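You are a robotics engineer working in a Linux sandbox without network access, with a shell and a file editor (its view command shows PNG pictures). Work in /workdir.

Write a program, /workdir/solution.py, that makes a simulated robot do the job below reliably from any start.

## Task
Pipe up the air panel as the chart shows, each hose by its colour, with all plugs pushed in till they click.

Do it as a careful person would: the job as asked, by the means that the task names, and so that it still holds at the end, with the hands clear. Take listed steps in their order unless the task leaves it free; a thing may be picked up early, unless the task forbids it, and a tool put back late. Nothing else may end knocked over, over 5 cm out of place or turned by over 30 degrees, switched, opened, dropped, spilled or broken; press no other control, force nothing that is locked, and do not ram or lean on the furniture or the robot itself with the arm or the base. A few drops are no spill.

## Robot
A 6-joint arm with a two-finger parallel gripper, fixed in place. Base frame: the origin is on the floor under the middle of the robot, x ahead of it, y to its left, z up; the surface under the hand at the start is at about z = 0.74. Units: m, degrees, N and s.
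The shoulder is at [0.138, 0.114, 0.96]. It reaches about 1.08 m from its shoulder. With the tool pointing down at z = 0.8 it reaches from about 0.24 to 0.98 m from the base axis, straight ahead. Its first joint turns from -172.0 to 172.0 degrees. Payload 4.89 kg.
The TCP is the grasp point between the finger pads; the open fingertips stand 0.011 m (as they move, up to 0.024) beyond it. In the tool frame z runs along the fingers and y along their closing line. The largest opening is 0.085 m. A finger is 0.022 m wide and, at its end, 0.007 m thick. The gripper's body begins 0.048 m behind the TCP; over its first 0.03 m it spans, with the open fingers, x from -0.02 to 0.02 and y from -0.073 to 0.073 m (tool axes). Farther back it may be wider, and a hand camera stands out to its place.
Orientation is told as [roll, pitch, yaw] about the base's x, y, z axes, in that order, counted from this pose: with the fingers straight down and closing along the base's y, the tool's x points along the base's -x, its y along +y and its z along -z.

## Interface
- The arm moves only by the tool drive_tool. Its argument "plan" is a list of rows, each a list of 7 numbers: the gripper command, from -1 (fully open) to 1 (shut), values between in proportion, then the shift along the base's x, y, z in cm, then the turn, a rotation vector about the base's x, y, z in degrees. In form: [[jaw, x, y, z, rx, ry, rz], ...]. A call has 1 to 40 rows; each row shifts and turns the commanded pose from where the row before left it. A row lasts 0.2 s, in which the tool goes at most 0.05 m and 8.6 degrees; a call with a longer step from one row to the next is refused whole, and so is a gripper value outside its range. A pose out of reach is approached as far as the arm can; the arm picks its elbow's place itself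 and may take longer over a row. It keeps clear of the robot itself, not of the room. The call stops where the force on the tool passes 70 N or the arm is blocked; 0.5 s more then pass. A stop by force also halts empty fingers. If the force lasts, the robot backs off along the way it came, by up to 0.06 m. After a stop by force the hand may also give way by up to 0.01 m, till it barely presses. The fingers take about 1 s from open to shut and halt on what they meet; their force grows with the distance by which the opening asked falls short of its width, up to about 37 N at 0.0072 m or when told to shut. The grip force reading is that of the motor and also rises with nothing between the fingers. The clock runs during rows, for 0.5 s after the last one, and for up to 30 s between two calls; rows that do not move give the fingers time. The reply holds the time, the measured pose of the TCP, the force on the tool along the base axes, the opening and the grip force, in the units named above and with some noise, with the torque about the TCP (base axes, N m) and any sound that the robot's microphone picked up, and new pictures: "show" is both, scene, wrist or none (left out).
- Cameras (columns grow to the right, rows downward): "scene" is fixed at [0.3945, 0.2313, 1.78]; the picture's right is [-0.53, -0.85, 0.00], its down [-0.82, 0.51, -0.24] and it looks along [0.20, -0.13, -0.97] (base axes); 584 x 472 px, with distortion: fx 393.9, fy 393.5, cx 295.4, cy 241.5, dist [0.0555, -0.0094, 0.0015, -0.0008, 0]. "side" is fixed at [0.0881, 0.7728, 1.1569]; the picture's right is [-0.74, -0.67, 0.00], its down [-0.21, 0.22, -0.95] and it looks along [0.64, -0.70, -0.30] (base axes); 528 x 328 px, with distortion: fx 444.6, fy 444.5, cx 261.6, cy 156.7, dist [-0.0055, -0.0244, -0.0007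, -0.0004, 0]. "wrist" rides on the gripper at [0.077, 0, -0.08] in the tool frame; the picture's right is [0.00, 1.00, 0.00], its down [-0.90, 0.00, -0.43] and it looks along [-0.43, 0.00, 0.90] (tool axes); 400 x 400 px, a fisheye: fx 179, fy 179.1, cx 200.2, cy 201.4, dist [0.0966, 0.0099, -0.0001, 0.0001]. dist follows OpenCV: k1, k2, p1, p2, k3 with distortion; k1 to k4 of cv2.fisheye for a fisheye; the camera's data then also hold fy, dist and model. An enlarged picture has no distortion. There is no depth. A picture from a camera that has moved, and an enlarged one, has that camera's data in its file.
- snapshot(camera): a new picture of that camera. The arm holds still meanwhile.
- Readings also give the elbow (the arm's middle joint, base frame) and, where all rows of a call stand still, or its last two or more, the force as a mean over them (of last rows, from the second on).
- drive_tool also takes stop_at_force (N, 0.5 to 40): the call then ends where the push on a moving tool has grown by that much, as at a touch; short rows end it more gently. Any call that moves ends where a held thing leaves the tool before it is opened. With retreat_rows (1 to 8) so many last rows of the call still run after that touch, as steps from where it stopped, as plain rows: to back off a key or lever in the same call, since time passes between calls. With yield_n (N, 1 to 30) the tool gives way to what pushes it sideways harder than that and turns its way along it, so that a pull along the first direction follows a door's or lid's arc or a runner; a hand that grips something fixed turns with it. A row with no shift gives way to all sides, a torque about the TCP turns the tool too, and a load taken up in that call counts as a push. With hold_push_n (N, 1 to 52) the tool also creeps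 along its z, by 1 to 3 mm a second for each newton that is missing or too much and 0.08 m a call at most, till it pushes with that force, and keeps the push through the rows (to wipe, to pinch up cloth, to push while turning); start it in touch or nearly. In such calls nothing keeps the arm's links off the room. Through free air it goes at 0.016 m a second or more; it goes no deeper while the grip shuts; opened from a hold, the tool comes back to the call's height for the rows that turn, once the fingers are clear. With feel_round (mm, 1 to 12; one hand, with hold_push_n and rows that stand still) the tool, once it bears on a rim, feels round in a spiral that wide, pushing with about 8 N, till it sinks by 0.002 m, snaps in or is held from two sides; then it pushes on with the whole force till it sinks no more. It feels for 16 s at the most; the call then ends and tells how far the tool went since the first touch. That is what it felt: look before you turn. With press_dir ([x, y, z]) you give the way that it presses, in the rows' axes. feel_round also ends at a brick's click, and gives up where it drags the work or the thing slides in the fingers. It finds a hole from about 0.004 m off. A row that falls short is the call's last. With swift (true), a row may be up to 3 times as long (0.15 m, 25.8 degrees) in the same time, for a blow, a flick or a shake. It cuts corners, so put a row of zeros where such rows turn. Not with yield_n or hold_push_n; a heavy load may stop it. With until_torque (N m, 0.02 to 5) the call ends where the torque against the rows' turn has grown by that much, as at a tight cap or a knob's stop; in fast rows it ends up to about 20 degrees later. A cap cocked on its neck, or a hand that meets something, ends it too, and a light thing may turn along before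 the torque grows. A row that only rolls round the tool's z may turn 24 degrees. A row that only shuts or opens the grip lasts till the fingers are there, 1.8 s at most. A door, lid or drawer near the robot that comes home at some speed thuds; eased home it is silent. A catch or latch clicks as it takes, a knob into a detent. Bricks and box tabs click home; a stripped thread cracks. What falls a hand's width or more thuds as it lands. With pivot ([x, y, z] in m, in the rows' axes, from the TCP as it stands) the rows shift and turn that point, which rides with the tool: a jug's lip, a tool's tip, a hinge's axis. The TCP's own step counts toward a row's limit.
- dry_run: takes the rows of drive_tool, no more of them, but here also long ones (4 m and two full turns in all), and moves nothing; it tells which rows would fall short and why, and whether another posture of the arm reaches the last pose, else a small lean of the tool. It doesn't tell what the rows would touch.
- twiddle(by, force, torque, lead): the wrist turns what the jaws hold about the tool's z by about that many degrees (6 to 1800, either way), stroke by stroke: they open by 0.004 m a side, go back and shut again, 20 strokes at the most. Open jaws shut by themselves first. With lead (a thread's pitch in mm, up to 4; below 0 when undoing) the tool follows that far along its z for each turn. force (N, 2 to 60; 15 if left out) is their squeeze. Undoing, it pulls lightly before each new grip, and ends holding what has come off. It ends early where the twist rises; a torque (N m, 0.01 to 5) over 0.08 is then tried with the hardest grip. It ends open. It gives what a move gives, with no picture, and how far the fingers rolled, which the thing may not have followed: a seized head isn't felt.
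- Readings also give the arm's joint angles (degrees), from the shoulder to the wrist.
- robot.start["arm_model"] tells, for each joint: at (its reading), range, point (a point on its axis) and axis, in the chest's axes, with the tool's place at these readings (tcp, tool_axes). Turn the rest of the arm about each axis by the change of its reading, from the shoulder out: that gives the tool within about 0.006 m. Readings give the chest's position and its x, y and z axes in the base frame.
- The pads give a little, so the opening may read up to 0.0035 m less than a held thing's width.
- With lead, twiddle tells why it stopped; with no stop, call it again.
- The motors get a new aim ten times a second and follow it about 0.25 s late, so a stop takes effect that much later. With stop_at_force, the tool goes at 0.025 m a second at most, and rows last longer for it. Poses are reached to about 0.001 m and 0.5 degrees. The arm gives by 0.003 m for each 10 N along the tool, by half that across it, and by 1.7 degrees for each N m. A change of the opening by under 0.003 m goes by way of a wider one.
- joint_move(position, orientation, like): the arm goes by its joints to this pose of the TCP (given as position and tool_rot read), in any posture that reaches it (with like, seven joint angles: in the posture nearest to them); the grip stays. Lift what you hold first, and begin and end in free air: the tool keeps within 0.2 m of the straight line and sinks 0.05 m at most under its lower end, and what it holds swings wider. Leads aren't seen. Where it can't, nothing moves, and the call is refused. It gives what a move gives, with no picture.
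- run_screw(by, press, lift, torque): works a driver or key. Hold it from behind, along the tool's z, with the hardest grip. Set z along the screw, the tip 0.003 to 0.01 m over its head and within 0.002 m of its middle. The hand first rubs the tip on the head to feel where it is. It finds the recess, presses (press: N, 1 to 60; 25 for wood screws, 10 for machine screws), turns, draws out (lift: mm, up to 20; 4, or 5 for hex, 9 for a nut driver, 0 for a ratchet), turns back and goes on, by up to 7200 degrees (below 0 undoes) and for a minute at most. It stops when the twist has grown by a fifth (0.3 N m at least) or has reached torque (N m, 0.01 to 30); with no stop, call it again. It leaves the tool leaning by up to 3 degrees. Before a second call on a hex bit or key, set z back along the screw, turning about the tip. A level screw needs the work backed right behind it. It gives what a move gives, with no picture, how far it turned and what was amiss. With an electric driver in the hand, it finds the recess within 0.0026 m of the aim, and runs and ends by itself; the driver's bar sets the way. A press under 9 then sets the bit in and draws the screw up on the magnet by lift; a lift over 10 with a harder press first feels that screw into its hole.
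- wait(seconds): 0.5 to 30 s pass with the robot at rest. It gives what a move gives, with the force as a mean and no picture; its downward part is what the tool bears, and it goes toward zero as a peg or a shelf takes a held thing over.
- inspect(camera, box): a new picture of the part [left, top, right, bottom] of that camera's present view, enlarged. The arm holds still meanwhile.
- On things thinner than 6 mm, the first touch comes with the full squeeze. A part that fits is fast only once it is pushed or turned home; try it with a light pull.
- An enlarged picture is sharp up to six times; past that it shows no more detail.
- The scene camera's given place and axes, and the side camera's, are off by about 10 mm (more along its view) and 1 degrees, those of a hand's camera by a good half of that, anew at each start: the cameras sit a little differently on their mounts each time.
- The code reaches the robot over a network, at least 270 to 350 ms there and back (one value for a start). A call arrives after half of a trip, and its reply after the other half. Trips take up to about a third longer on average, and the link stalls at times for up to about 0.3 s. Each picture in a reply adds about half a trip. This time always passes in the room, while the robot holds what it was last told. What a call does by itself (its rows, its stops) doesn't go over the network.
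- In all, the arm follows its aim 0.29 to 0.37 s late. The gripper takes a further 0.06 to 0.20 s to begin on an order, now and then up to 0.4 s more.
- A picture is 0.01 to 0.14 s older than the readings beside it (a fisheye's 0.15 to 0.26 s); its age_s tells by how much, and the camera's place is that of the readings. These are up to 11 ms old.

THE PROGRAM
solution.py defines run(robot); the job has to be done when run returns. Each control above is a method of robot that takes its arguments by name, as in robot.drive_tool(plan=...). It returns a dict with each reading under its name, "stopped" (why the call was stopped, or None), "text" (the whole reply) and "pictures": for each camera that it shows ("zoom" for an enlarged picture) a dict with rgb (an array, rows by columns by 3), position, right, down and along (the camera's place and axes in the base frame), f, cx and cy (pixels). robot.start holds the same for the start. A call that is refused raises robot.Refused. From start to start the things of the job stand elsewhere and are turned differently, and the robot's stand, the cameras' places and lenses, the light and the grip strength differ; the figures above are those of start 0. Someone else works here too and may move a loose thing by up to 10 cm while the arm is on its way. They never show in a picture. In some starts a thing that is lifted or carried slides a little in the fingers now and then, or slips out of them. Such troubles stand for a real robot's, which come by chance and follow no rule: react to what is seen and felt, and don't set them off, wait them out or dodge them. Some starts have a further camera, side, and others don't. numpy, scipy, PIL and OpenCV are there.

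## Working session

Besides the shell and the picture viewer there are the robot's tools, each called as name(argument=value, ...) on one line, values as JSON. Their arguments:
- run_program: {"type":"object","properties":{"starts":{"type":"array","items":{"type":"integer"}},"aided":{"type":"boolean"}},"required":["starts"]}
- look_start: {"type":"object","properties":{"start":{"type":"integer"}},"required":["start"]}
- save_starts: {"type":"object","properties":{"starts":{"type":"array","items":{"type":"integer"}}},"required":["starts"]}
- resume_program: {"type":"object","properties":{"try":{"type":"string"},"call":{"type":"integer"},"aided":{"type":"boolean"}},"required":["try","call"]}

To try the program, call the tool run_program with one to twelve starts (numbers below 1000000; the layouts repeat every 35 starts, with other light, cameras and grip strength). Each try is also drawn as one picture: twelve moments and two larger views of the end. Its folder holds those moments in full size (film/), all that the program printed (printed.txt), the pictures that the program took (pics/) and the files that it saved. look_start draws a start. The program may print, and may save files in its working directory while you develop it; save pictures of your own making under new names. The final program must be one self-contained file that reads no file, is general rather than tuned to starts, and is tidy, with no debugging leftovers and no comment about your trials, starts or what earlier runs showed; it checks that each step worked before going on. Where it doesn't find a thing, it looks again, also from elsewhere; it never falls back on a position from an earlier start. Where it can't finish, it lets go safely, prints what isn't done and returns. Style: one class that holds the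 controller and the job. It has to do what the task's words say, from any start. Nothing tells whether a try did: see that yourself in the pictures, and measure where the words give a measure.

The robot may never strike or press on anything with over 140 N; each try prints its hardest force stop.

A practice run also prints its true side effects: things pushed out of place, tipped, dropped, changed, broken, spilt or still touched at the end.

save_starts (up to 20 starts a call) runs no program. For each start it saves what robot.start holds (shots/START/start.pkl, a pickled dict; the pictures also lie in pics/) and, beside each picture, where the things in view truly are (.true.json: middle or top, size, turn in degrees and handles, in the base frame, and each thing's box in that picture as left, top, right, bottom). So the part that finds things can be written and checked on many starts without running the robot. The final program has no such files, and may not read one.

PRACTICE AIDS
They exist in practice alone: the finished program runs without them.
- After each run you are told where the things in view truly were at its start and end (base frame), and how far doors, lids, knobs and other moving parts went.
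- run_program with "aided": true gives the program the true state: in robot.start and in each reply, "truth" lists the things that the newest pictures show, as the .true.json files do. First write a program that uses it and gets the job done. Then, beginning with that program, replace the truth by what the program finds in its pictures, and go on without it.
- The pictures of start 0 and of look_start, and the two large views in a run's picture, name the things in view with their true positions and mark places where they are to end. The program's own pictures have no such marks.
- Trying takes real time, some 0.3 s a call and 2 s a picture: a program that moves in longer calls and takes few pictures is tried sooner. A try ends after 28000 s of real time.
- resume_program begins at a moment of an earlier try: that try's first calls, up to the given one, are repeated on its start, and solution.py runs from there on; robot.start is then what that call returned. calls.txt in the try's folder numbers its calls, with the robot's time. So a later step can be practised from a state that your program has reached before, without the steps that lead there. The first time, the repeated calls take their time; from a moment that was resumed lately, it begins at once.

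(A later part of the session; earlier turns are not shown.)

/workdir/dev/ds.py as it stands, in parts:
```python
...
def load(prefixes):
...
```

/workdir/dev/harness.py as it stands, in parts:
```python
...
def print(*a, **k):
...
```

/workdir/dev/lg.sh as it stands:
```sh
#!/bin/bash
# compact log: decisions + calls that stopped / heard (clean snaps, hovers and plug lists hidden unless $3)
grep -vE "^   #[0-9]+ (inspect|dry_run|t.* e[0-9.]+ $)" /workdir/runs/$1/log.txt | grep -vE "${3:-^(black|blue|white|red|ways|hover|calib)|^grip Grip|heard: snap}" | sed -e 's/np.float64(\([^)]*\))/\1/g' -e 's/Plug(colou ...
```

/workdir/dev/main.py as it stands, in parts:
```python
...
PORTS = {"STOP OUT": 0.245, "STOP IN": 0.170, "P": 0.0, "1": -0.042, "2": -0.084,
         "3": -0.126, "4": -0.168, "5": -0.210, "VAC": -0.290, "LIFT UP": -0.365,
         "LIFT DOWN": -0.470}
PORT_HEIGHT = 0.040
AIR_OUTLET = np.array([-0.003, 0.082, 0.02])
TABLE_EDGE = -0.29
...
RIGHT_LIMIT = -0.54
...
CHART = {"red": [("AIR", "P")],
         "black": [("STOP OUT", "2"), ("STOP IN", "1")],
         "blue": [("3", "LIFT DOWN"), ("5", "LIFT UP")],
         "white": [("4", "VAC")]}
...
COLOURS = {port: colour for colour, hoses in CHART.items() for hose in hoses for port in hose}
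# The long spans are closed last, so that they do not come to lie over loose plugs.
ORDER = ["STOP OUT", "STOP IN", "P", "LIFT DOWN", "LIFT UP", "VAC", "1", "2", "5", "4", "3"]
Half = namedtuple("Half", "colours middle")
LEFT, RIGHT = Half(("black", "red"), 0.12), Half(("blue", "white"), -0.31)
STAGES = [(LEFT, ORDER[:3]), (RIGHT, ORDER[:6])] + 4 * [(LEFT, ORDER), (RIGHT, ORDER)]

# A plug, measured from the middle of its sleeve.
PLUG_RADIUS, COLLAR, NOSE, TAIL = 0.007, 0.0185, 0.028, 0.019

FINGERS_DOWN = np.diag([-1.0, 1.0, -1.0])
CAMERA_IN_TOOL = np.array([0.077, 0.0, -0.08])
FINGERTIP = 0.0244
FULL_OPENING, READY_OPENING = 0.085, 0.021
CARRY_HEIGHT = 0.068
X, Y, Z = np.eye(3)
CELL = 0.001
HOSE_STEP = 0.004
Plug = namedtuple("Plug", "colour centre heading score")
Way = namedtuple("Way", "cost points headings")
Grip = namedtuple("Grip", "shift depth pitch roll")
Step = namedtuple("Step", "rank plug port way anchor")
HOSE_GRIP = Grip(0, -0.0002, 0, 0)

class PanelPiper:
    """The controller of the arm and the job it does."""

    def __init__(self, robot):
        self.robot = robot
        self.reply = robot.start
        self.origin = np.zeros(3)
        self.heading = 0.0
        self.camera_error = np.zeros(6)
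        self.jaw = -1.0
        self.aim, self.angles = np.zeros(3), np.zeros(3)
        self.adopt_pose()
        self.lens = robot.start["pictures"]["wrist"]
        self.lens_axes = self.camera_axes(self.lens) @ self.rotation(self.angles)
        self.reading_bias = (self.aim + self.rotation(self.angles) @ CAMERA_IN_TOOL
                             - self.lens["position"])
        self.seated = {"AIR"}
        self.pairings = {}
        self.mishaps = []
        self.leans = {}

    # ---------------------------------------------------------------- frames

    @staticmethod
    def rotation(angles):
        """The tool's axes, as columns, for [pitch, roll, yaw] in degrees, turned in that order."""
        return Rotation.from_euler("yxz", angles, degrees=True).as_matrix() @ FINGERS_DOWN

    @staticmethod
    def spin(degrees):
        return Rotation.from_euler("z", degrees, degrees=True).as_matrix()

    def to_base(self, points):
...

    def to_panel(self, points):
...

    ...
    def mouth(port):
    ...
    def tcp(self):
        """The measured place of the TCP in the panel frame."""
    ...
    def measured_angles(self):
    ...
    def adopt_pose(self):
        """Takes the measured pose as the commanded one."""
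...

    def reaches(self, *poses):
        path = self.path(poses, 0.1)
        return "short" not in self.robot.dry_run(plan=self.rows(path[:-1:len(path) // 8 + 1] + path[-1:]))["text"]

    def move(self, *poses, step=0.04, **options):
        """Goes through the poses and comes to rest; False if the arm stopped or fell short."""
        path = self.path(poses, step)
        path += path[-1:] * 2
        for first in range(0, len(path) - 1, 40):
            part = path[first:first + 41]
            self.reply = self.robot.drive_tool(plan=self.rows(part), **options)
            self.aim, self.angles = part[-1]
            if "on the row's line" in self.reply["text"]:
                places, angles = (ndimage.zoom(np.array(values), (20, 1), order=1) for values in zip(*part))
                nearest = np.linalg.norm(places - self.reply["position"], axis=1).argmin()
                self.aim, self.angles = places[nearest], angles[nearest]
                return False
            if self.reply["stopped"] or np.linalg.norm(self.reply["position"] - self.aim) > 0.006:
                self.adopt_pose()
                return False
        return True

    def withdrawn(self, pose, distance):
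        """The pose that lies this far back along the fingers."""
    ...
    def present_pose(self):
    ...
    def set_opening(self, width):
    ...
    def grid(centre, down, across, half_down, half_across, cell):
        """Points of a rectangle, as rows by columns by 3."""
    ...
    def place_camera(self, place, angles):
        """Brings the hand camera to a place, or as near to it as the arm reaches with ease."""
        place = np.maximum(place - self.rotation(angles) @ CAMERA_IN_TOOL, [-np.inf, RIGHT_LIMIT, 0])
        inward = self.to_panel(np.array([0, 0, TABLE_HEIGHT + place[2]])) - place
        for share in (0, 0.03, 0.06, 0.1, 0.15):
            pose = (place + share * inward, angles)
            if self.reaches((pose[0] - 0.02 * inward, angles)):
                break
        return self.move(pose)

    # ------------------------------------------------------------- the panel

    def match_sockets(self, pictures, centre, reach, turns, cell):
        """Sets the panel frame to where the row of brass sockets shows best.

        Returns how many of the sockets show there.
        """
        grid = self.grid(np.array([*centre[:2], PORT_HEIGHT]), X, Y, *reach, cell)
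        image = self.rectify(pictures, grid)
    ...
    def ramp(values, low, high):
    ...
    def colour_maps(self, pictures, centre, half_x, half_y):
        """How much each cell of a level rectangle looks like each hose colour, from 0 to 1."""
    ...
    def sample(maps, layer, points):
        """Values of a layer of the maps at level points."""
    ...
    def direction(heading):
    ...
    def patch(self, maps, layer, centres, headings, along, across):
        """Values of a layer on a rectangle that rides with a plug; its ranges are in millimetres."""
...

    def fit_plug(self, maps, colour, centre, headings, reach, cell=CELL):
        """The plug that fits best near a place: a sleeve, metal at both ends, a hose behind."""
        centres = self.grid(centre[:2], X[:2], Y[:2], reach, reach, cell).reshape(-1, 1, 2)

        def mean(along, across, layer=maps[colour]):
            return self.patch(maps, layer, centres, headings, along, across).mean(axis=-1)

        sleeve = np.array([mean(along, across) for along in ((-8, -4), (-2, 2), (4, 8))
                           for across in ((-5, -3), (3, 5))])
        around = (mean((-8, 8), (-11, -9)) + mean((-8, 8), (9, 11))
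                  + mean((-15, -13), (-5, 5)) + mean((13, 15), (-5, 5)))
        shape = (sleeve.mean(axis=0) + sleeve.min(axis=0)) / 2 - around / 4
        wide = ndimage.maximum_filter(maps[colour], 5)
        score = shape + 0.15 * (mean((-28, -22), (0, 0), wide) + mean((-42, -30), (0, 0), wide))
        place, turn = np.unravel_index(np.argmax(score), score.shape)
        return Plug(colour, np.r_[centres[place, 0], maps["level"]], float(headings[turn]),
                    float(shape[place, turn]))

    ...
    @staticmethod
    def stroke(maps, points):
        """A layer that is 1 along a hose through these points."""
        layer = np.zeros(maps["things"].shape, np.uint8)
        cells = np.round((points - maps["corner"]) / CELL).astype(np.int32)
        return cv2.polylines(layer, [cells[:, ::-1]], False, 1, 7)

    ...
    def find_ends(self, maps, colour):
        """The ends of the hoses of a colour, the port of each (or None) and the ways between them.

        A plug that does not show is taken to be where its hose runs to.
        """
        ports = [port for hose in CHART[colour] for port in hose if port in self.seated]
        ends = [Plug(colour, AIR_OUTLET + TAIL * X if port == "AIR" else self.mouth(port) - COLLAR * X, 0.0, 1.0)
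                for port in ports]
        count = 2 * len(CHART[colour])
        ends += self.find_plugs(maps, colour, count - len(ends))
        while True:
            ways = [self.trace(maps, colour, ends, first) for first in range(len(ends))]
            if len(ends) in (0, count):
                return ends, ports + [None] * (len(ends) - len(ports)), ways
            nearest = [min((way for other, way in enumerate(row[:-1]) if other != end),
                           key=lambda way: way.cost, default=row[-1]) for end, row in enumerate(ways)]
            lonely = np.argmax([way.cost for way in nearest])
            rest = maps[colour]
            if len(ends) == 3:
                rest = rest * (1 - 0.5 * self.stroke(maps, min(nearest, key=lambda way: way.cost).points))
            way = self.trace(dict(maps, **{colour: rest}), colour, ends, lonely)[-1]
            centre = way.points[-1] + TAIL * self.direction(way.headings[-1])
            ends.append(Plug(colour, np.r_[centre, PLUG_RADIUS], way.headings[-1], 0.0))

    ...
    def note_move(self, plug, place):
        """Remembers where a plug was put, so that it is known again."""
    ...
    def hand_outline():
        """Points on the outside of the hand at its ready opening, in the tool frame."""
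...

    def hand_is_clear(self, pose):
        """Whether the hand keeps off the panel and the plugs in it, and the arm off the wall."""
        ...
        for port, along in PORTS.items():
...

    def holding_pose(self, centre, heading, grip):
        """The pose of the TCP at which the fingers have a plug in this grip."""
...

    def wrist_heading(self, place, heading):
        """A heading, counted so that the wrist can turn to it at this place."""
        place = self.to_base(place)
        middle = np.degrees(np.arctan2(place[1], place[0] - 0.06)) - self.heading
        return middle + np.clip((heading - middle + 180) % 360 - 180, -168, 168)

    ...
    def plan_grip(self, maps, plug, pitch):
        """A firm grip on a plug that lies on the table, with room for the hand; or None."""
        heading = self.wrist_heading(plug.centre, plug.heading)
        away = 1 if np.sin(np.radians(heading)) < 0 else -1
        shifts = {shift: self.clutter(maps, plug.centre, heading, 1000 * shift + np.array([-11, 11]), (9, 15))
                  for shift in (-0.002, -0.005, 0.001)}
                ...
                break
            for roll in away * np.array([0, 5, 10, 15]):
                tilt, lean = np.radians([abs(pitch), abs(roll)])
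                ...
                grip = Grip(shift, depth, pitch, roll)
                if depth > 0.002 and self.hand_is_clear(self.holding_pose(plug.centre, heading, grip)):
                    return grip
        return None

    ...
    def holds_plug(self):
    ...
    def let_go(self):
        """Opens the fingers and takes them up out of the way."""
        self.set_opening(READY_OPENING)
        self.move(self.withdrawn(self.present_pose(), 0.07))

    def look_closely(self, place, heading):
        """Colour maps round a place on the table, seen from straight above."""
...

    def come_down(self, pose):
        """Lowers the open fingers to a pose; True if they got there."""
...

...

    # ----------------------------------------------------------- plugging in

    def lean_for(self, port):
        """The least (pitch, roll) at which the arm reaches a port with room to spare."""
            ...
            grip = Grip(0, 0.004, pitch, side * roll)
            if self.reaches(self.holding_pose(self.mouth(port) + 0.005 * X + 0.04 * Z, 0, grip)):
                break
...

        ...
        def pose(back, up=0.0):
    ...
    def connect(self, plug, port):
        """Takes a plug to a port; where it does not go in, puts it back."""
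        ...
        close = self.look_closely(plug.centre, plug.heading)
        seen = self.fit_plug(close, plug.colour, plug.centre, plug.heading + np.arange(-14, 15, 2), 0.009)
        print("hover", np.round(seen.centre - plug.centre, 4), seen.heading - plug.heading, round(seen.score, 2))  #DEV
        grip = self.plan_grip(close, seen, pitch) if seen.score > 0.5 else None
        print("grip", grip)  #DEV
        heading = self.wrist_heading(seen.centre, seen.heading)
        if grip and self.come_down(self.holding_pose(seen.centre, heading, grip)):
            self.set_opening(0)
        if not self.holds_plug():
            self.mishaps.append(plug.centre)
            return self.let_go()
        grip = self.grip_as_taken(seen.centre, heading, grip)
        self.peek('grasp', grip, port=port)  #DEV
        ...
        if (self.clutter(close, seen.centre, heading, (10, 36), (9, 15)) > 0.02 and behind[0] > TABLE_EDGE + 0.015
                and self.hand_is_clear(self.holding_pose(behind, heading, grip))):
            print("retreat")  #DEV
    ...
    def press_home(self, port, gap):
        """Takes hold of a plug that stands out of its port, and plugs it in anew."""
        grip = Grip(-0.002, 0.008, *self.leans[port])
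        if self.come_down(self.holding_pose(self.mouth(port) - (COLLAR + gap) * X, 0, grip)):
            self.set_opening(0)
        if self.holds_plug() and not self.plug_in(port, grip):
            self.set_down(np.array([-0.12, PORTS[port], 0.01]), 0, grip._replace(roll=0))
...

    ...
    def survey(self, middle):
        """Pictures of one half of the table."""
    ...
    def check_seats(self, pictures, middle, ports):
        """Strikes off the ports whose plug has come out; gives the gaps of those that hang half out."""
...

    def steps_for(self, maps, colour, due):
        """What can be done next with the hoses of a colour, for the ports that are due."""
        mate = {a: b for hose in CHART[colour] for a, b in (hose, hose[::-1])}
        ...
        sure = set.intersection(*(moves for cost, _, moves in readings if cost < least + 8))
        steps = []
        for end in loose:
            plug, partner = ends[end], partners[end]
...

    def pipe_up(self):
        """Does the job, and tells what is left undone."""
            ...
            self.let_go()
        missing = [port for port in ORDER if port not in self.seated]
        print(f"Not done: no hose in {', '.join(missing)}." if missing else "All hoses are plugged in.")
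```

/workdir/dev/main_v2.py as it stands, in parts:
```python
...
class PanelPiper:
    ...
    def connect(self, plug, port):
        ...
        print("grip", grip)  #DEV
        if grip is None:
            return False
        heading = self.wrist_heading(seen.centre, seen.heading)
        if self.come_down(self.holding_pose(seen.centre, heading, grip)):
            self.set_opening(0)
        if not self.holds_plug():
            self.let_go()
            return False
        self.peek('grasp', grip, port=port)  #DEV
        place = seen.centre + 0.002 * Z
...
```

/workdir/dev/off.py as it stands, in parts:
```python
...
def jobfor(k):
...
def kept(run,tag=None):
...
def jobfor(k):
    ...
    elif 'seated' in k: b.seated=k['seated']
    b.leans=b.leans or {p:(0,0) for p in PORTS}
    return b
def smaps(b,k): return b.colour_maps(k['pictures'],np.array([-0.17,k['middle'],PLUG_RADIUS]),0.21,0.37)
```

```bash
cd /workdir/dev; cp main.py main_v3.py; cat > ed.py <<'E'
class Ed:
    def __init__(s,p='main.py'): s.p=p; s.s=open(p).read()
    def sub(s,a,b):
        assert s.s.count(a)==1,(s.s.count(a),a); s.s=s.s.replace(a,b)
    def span(s,a,b,new):
        assert s.s.count(a)==1,(s.s.count(a),a); i=s.s.index(a); j=s.s.index(b,i) if b else len(s.s); s.s=s.s[:i]+new+s.s[j:]
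    def save(s): open(s.p,'w').write(s.s)
E
python3 - <<'E'
from ed import Ed
e=Ed(); sub,span=e.sub,e.span
span('# The long spans are closed','# A plug, measured','''# The long spans are closed last, so that they do not come to lie over loose plugs.
Half = namedtuple("Half", "middle ports")
LEFT = Half(0.12, ["STOP IN", "STOP OUT", "P", "1", "2"])
RIGHT = Half(-0.31, ["LIFT UP", "LIFT DOWN", "VAC", "4", "5", "3"])
STAGES = [(LEFT, LEFT.ports[:3])] + 4 * [(RIGHT, RIGHT.ports), (LEFT, LEFT.ports)]

''')
sub('''0.007, 0.0185, 0.028, 0.019
''','''0.007, 0.0185, 0.028, 0.019
# How it looks from above: a layer, a stretch along it and one across it (mm), and a weight.
PLUG_PATTERN = [("own", (-8, 8), (-5, 5), 0.1), ("any", (-8, 8), (-5, 5), 0.375),
                ("own", (-8, 8), (-11, -9), -0.08), ("own", (-8, 8), (9, 11), -0.08),
                ("own", (-15, -13), (-5, 5), -0.22), ("metal", (13, 23), (-1, 1), 0.28),
                ("hose", (-28, -22), (0, 0), 0.19), ("hose", (-42, -30), (0, 0), 0.125),
                ("hose", (32, 40), (0, 0), -0.04)]
''')
sub('''FULL_OPENING, READY_OPENING = 0.085, 0.021
''','''FULL_OPENING, PLUG_OPENING, HOSE_OPENING = 0.085, 0.021, 0.011
# The arm: where its first two axes meet, the links of its wrist and the length of the rest.
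SHOULDER = np.array([0.06, 0.0, 0.96])
WRIST_ASIDE, WRIST_AHEAD, WRIST_TO_TCP, ARM_LENGTH = 0.134, 0.1, 0.242, 0.817
''')
span('Step = namedtuple(','\n\nclass PanelPiper','''LooseEnd = namedtuple("LooseEnd", "plug way anchor goals")
''')
span('    def reaches(self, *poses):','    def move(self','''    def reaches(self, pose, spare=0.01):
        """Whether the arm is long enough for a pose."""
        along = self.spin(self.heading) @ self.rotation(pose[1])[:, 2]
        wrist = self.to_base(pose[0]) - WRIST_TO_TCP * along - SHOULDER
        turn = np.arctan2(wrist[1], wrist[0]) - np.arcsin(WRIST_ASIDE / np.hypot(*wrist[:2]))
        aside = self.spin(np.degrees(turn)) @ Y
        back = np.cross(aside, along)
        span = wrist - WRIST_ASIDE * aside + WRIST_AHEAD * back / np.linalg.norm(back)
        return np.linalg.norm(span) < ARM_LENGTH - spare

''')
sub('''                self.adopt_pose()
                return False
        return True
''','''                self.adopt_pose()
                return False
        print("   d", np.round(1000 * (self.reply["position"] - self.aim), 1), np.round(self.measured_angles() - self.angles, 1))  #DEV
        # What the commanded pose has drifted by is taken out bit by bit.
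        self.aim = self.aim + 0.35 * (self.reply["position"] - self.aim)
        self.angles = self.angles + 0.35 * (self.measured_angles() - self.angles)
        return True
''')
span('''        inward = self.to_panel(np.array([0, 0, TABLE''','''    # ------------------------------------------------------------- the panel''','''        inward = (self.to_panel(SHOULDER) - place) * [1, 1, 0]
        while not self.reaches((place, angles), 0.02):
            place = place + 0.01 * inward
        return self.move((place, angles))

''')
span('    def fit_plug(self','''    @staticmethod
    def flatten''','''    def layers(self, maps, colour):
        """Where a colour shows, where it shows or may be covered, where its hose may run, and metal."""
        covered = np.max([maps[other] for other in ("red", "blue", "black") if other != colour], axis=0)
        return {"own": maps[colour].copy(), "any": np.maximum(maps[colour], covered), "metal": maps["metal"],
                "hose": ndimage.maximum_filter(np.maximum(maps[colour], 0.5 * covered), 5)}

    def fit_plug(self, maps, layers, colour, centre, headings, reach, cell=CELL):
        """The plug that fits best near a place: a sleeve, metal at both ends, a hose behind."""
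        centres = self.grid(centre[:2], X[:2], Y[:2], reach, reach, cell).reshape(-1, 1, 2)
        shares = [self.patch(maps, layers[layer], centres, headings, along, across).mean(axis=-1)
                  for layer, along, across, _ in PLUG_PATTERN]
        score = sum(share * part[-1] for share, part in zip(shares, PLUG_PATTERN)) * self.ramp(shares[0], 0.1, 0.35)
        place, turn = np.unravel_index(np.argmax(score), score.shape)
        return Plug(colour, np.r_[centres[place, 0], maps["level"]], float(headings[turn]), score.max())

    def find_plugs(self, maps, colour, count):
        """Up to so many plugs of a colour that lie on the table, the clearest first."""
        plugs, layers = [], self.layers(maps, colour)
        places = maps["corner"] + CELL * np.moveaxis(np.indices(maps[colour].shape), 0, -1)
        for port in self.seated & set(PORTS):
            seat = np.linalg.norm(places - self.flatten(maps, self.mouth(port) - COLLAR * X), axis=-1) < 0.016
            layers["own"][seat] = layers["any"][seat] = 0
        rest = layers["own"] * (places[..., 0] < -0.004) * (places[..., 0] > TABLE_EDGE - 0.01)
        for _ in range(12):
            blobs = ndimage.gaussian_filter(rest, 0.004 / CELL)
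            peak = np.unravel_index(blobs.argmax(), blobs.shape)
            if blobs[peak] < 0.45:
                break
            plug = self.fit_plug(maps, layers, colour, places[peak], np.arange(-180, 180, 10), 0.008, 0.002)
            plug = self.fit_plug(maps, layers, colour, plug.centre, plug.heading + np.arange(-8, 9, 2), 0.002)
            along, across = np.moveaxis((places - plug.centre[:2]) @ self.spin(plug.heading)[:2, :2], -1, 0)
            sleeve = (abs(along) < 0.013) & (abs(across) < 0.0075)
            rest[sleeve | (np.linalg.norm(places - places[peak], axis=-1) < 0.005)] = 0
            if plug.score > 0.68:
                plugs.append(plug)
                layers["own"][sleeve] = layers["any"][sleeve] = 0
        return sorted(plugs, key=lambda plug: 0.02 * self.mishaps_at(plug.centre) - plug.score)[:count]

''')
span('''    def hand_is_clear(self''','''    def holding_pose''','''    def hand_fits(self, pose):
        """Whether the arm reaches a pose, clear of the wall, the panel and the plugs in it."""
        x, y, z = (pose[0] + self.outline @ self.rotation(pose[1]).T).T
        hit = (x > 0) & (z < 0.007) | (x > 0.006) & (z < 0.082) | (x > 0.012) & (z < 0.12)
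        for port, along in PORTS.items():
            front = -0.042 if port in self.seated else -0.003
            hit |= (x > front) & (np.hypot(y - along, z - PORT_HEIGHT) < 0.012)
        return (not hit.any() and self.withdrawn(pose, 0.2)[0][1] > RIGHT_LIMIT
                and self.reaches(pose) and self.reaches(self.withdrawn(pose, 0.07), 0.003))

''')
sub('''        self.leans = {}
''','''        self.leans = {}
        self.outline = self.hand_outline()
''')
sub('place[0] - 0.06)','place[0] - SHOULDER[0])')
sub('''        away = 1 if np.sin(np.radians(heading)) < 0 else -1
''','')
sub("for roll in away * np.array([0, 5, 10, 15]):","for roll in (0, 5, -5, 10, -10, 15, -15):")
sub('''depth > 0.002 and self.hand_is_clear(''','''depth > 0.002 and self.hand_fits(''')
sub('''        """Opens the fingers and takes them up out of the way."""
        self.set_opening(READY_OPENING)
        self.move(self.withdrawn(self.present_pose(), 0.07))
''','''        """Opens the fingers and takes them up out of the way."""
        self.set_opening(PLUG_OPENING if self.reply["opening"] > 0.008 else HOSE_OPENING)
        self.move(self.withdrawn(self.present_pose(), 0.07))
''')
span('''    def come_down(self''','''    # ----------------------------------------------------------- plugging in''','''    def take(self, pose, opening):
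        """Lowers the open fingers to a pose and, if they get there, shuts them."""
        above = self.withdrawn(pose, 0.07)
        self.set_opening(opening)
        if self.move((above[0] + 0.03 * Z, above[1]), above):
            self.move(pose, step=0.005, stop_at_force=7)
            if self.tcp()[2] < pose[0][2] + 0.0025:
                self.set_opening(0)

    def mishaps_at(self, place):
        """How often something was tried in vain at this place."""
        return sum(np.linalg.norm(place[:2] - other[:2]) < 0.012 for other in self.mishaps)

    # ------------------------------------------------- moving plugs into the open

    def plan_hose_grip(self, maps, way):
        """The best hold on a hose, close behind its plug, as (index, spot, heading, grip); or None."""
        options = []
        for index in range(2, len(way.points) - 10):
            spot = np.r_[way.points[index], 0]
            heading = min((self.wrist_heading(spot, way.headings[index] + flip) for flip in (0, 180)), key=abs)
            clutter = self.clutter(maps, spot, heading, (-10, 10), (5, 11))
            if spot[0] < TABLE_EDGE + 0.015 or clutter > 0.25:
                continue
            cost = index * HOSE_STEP + clutter + 0.06 * self.mishaps_at(spot)
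            # Only next to the plug does the hose lie high enough for fingers that lean sideways.
            for roll in (0, 10, -10, 20, -20) if index < 5 else (0,):
                for pitch in (0, 12, -12, 22, -22) if abs(roll) < 20 else (0,):
                    raised = 0.012 * np.sin(np.radians([abs(pitch), abs(roll)])).sum() + 0.0002
                    options.append((cost + 0.001 * (abs(pitch) + abs(roll)),
                                    (index, spot, heading, Grip(0, -raised, pitch, roll))))
        holds = (hold for _, hold in sorted(options, key=lambda option: option[0]))
        return next((hold for hold in holds if self.hand_fits(self.holding_pose(*hold[1:]))), None)

    def plan_landing(self, maps, end, index, spot, heading, grip):
        """Where to take that hold, for the plug to come to lie in the open; or None."""
        plug = end.plug
        source = np.r_[max(plug.centre[0], TABLE_EDGE), plug.centre[1]]
        lead = np.linalg.norm(source - spot[:2]) + source[0] - plug.centre[0]
        goals = self.grid(spot[:2], X[:2], Y[:2], 0.2, 0.2, 0.01).reshape(-1, 2)
        span = np.linalg.norm(source - goals, axis=1)
        # A short end of hose carries the plug along stiffly, a long one tows it.
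        limp = self.ramp(lead, 0.05, 0.15)
        landing = goals + (limp * lead * (source - goals) / np.maximum(span, 1e-6)[:, None]
                           + (1 - limp) * (plug.centre[:2] - spot[:2]))
        nose = NOSE * self.direction(plug.heading)
        own = self.stroke(maps, np.r_[[plug.centre[:2] + nose], end.way.points[:index + 10]], 17)
        room = ndimage.distance_transform_edt(maps["things"] * (1 - own) < 0.5) * CELL
        travel = np.linalg.norm(goals - spot[:2], axis=1)
        merit = (sum(np.minimum(self.sample(maps, room, place), wanted)
                     for place, wanted in ((landing, 0.035), (landing + nose, 0.02), (goals, 0.015)))
                 - 0.1 * travel - np.maximum(0.03 - travel, 0) - limp * np.maximum(lead + 0.04 - span, 0)
                 - 0.25 * np.maximum(landing[:, 0] + 0.16, 0) - np.maximum(landing[:, 0] + 0.08, 0)
                 - 2 * np.maximum(TABLE_EDGE + 0.05 - np.minimum(landing[:, 0], goals[:, 0] + 0.02), 0))
        if end.anchor is not None:
            slack = (len(end.way.points) - index) * HOSE_STEP - 0.05
            merit -= 5 * np.maximum(np.linalg.norm(goals - end.anchor[:2] + TAIL * X[:2], axis=1) - slack, 0)
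        for best in np.argsort(-merit)[:300]:
            if self.hand_fits(self.holding_pose(np.r_[goals[best], 0], heading, grip)):
                print("tug", index, spot.round(3), round(heading), grip[2:], "->", goals[best].round(3), "plug to", landing[best].round(3), merit[best].round(3))  #DEV
                return np.r_[goals[best], 0]
        return None

    def clear_plug(self, maps, end):
        """Moves a plug into the open by its hose."""
        hold = self.plan_hose_grip(maps, end.way)
        goal = hold and self.plan_landing(maps, end, *hold)
        if goal is None:
            return
        index, spot, heading, grip = hold
        self.mishaps.append(spot)
        close = self.look_closely(spot + PLUG_RADIUS * Z, heading)
        aside = np.arange(-0.01, 0.0101, 0.0005)
        spots = spot + np.outer(aside, self.spin(heading) @ Y)
        shown = self.patch(close, close[end.plug.colour], spots[:, :2], heading, (-6, 6), (-2, 2)).mean(axis=-1)
        if shown.max() < 0.4:
            return
        places = [spots[np.argmax(shown - 30 * abs(aside))]]
        self.take(self.holding_pose(places[0], heading, grip), HOSE_OPENING)
        if self.holds(0.0005, 0.008):
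            # A plug that may lie under a hose is drawn out before it is lifted.
            behind = places[0] + 0.05 * self.spin(end.way.headings[index]) @ X
            if (self.clutter(maps, end.plug.centre, end.plug.heading, (-26, 30), (9, 13)) > 0.02
                    and behind[0] > TABLE_EDGE + 0.02 and self.hand_fits(self.holding_pose(behind, heading, grip))):
                places.append(behind)
            route = [place + 0.004 * Z for place in places] + [places[-1] + 0.03 * Z, goal + 0.03 * Z, goal + 0.004 * Z]
            if self.move(*(self.holding_pose(place, heading, grip) for place in route), step=0.01, stop_at_force=5):
                self.note_move(end.plug, end.plug.centre + goal - spot)
        self.let_go()

''')
sub('''    def stroke(maps, points):
        """A layer that is 1 along a hose through these points."""''','''    def stroke(maps, points, width):
        """A layer that is 1 along a line through these points, so many cells wide."""''')
sub("False, 1, 7)","False, 1, width)")
sub("key=lambda way: way.cost).points))","key=lambda way: way.cost).points, 7))")
sub("self.reaches(self.holding_pose(self.mouth(port) + 0.005 * X + 0.04 * Z, 0, grip))","self.reaches(self.holding_pose(self.mouth(port), 0, grip), 0.005)")
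sub('''        seen = self.fit_plug(close, plug.colour, plug.centre, plug.heading + np.arange(-14, 15, 2), 0.009)''','''        seen = self.fit_plug(close, self.layers(close, plug.colour), plug.colour, plug.centre,
                             plug.heading + np.arange(-14, 15, 2), 0.009)''')
sub("if seen.score > 0.5 else None","if seen.score > 0.7 else None")
sub('''        heading = self.wrist_heading(seen.centre, seen.heading)
        if grip and self.come_down(self.holding_pose(seen.centre, heading, grip)):
            self.set_opening(0)
        if not self.holds_plug():
            self.mishaps.append(plug.centre)
            return self.let_go()
''','''        if grip is None:
            self.mishaps.append(plug.centre)
            return
        heading = self.wrist_heading(seen.centre, seen.heading)
        self.take(self.holding_pose(seen.centre, heading, grip), PLUG_OPENING)
        if not self.holds_plug():
            self.let_go()
            return
''')
sub("and self.hand_is_clear(self.holding_pose(behind","and self.hand_fits(self.holding_pose(behind")
sub('''        if self.come_down(self.holding_pose(self.mouth(port) - (COLLAR + gap) * X, 0, grip)):
            self.set_opening(0)
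''','''        self.take(self.holding_pose(self.mouth(port) - (COLLAR + gap) * X, 0, grip), PLUG_OPENING)
''')
sub('''    def steps_for(self, maps, colour, due):
        """What can be done next with the hoses of a colour, for the ports that are due."""''','''    def loose_ends(self, maps, colour):
        """The loose ends of the hoses of a colour.

        The goals of each are the ports that it may surely go to, and whether its hose would then loop.
        """''')
span('''        steps = []
        for end in loose:''','''    def pipe_up''','''        found = []
        for end in loose:
            plug, partner = ends[end], partners[end]
            way = ways[end][partner]
            if ways[partner][end].cost < way.cost:
                way = Way(0, ways[partner][end].points[::-1], ways[partner][end].headings[::-1] + 180)
            bend = way.headings[-1] - way.headings[0] + plug.heading - ends[partner].heading
            goals = {port: not ports[partner] and (bend > 0) != (PORTS[port] > PORTS[mate[port]])
                     for other, port in sure if other == end}
            found.append(LooseEnd(plug, way, ends[partner].centre if ports[partner] else None, goals))
        return found

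    def in_the_way(self, port, plug):
        """Whether the hose from a port would come to arch over a plug."""
        hose = CHART[COLOURS[port]][0]
        closes_bow = COLOURS[port] in ("red", "white") and self.seated.intersection(hose)
        places = [PORTS.get(end, AIR_OUTLET[1]) for end in (hose if closes_bow else [port])]
        return plug.centre[0] > -0.135 and min(places) - 0.028 < plug.centre[1] < max(places) + 0.028

    def choose_step(self, maps, ends, due, in_vain):
        """The best next step: a loose end, and the port to take it to or None to move it into the open."""
        steps = []
        for end in ends:
            mishaps = self.mishaps_at(end.plug.centre)
            clearing = 0.2 + 0.25 * in_vain + mishaps
            if end.plug.centre[0] < TABLE_EDGE + 0.028:
                steps.append((clearing - 2, end, None))
            if not end.goals:
                steps.append((clearing + 12, end, None))
            for port in set(end.goals).intersection(due):
                # The hose nearer to the panel takes the inner ports.
                nearness = 1 - end.plug.centre[0] / TABLE_EDGE
                rank = due.index(port) + 0.6 * end.goals[port] + 0.55 * (
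                    nearness if port in ("STOP OUT", "LIFT DOWN") else 1 - nearness)
                for other in ends:
                    if other is not end and self.in_the_way(port, other.plug):
                        steps.append((rank + 3.9 + 0.25 * in_vain + self.mishaps_at(other.plug.centre), other, None))
                        rank += 4.5
                if mishaps < 2 and self.plan_grip(maps, end.plug, self.leans[port][0]):
                    steps.append((rank + mishaps, end, port))
                else:
                    steps.append((rank + clearing, end, None))
        return min(steps, key=lambda step: step[0], default=(0, None, None))[1:]

    def work_on(self, half, due):
        """Fills the ports of one half that are due; True if a first look shows them all filled."""
        in_vain = 0
        for count in range(20):
            middle = half.middle + (0, 0.07, -0.07)[in_vain // 2 % 3]
            pictures = self.survey(middle)
            gaps = self.check_seats(pictures, middle, half.ports)
            for port, gap in gaps.items():
                self.press_home(port, gap)
            if gaps:
                continue
            if self.seated.issuperset(due):
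                return count == 0
            maps = self.colour_maps(pictures, np.array([-0.17, middle, PLUG_RADIUS]), 0.21, 0.37)
            colours = sorted({COLOURS[port] for port in half.ports if port not in self.seated})
            ends = [end for colour in colours for end in self.loose_ends(maps, colour)]
            end, port = self.choose_step(maps, ends, due, in_vain)
            print("-->", end and end.plug, port)  #DEV
            if port:
                self.connect(end.plug, port)
            elif end:
                self.clear_plug(maps, end)
            in_vain = 0 if port in self.seated else in_vain + 1
            if end and in_vain:
                self.mishaps.append(end.plug.centre)
            if in_vain == 7:
                break
        return False

    def fill_ports(self):
        """Works through the stages, until a last look at both halves shows every plug in its port."""
        for half, due in STAGES:
            if self.work_on(half, due) and self.seated.issuperset(PORTS):
                return

''')
sub("self.set_opening(READY_OPENING)\n            if self.find","self.set_opening(PLUG_OPENING)\n            if self.find")
sub("for port in ORDER if port not in self.seated]","for port in PORTS if port not in self.seated]")
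e.save()
E
sed -i 's/"^   #\[0-9\]+ (inspect|dry_run|t.\* e\[0-9.\]+ \$)"/"^   d |^   #[0-9]+ (inspect|dry_run|t.* e[0-9.]+ $)"/' lg.sh; cat > t24.py <<'E'
# detector + planner offline on the labelled set
from off import *
from multiprocessing import Pool
D=pickle.load(open('/tmp/ds.pkl','rb'))
def one(d):
    run,k,P=d; b=jobfor(k); b.mishaps=[]; m=smaps(b,k); o=[]
    for c in {p[0] for p in P}:
        T=[p[1][:2] for p in P if p[0]==c and p[1][0]>TABLE_EDGE]; n=sum(p not in b.seated for h in CHART[c] for p in h)
        F=b.find_plugs(m,c,n); C=[f.centre[:2]+0.005*b.direction(f.heading) for f in F]
        for t in T:
            e=min([np.linalg.norm(t-q) for q in C],default=1)
            if e>0.006: o.append((run[4:],k['call'],c,t.round(3).tolist(),round(e,3),[(f.centre[:2].round(2).tolist(),round(float(f.score),2)) for f in F if all(np.linalg.norm(f.centre[:2]-t2)>0.011 for t2 in T)]))
    return o
if __name__=='__main__':
    for o in Pool(2).map(one,D):
        for x in o:
            if not (x[0]=='start18' and x[3][0]>-0.02): print(*x)
    b=jobfor(D[0][1])
    for o in ((0.887,0.325),(0.837,0.375),(0.787,0.425),(0.887,0.275),(0.837,0.325)):
        b.origin=np.r_[o,0.74]; print(o,{p:b.lean_for(p) for p in PORTS if b.lean_for(p)!=(0,0)})
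E
sed -i 's/    b.leans=b.leans or/    b.outline=b.hand_outline(); b.leans=b.leans or/' off.py; python3 t24.py; python3 -c "
from off import *
print(kept('015_start31','survey')[0]['state']['leans'],kept('015_start18','survey')[0]['state']['leans'])"
```

```text
start25 220 blue [-0.143, -0.37] 0.022 [([-0.16, -0.44], 0.84)]
(0.887, 0.325) {'STOP OUT': (-10, 28), 'STOP IN': (0, 28)}
(0.837, 0.375) {'STOP OUT': (-10, 28), 'STOP IN': (0, 15)}
(0.787, 0.425) {'STOP OUT': (0, 28), 'STOP IN': (0, 15)}
(0.887, 0.275) {'STOP OUT': (0, 28), 'STOP IN': (0, 15)}
(0.837, 0.325) {'STOP OUT': (0, 28), 'STOP IN': (0, 15)}
{'STOP OUT': (-10, 28), 'STOP IN': (0, 28), 'P': (0, 0), '1': (0, 0), '2': (0, 0), '3': (0, 0), '4': (0, 0), '5': (0, 0), 'VAC': (0, 0), 'LIFT UP': (0, 0), 'LIFT DOWN': (0, 0)} {'STOP OUT': (0, 28), 'STOP IN': (0, 15), 'P': (0, 0), '1': (0, 0), '2': (0, 0), '3': (0, 0), '4': (0, 0), '5': (0, 0), 'VAC': (0, 0), 'LIFT UP': (0, 0), 'LIFT DOWN': (0, 0)}
```

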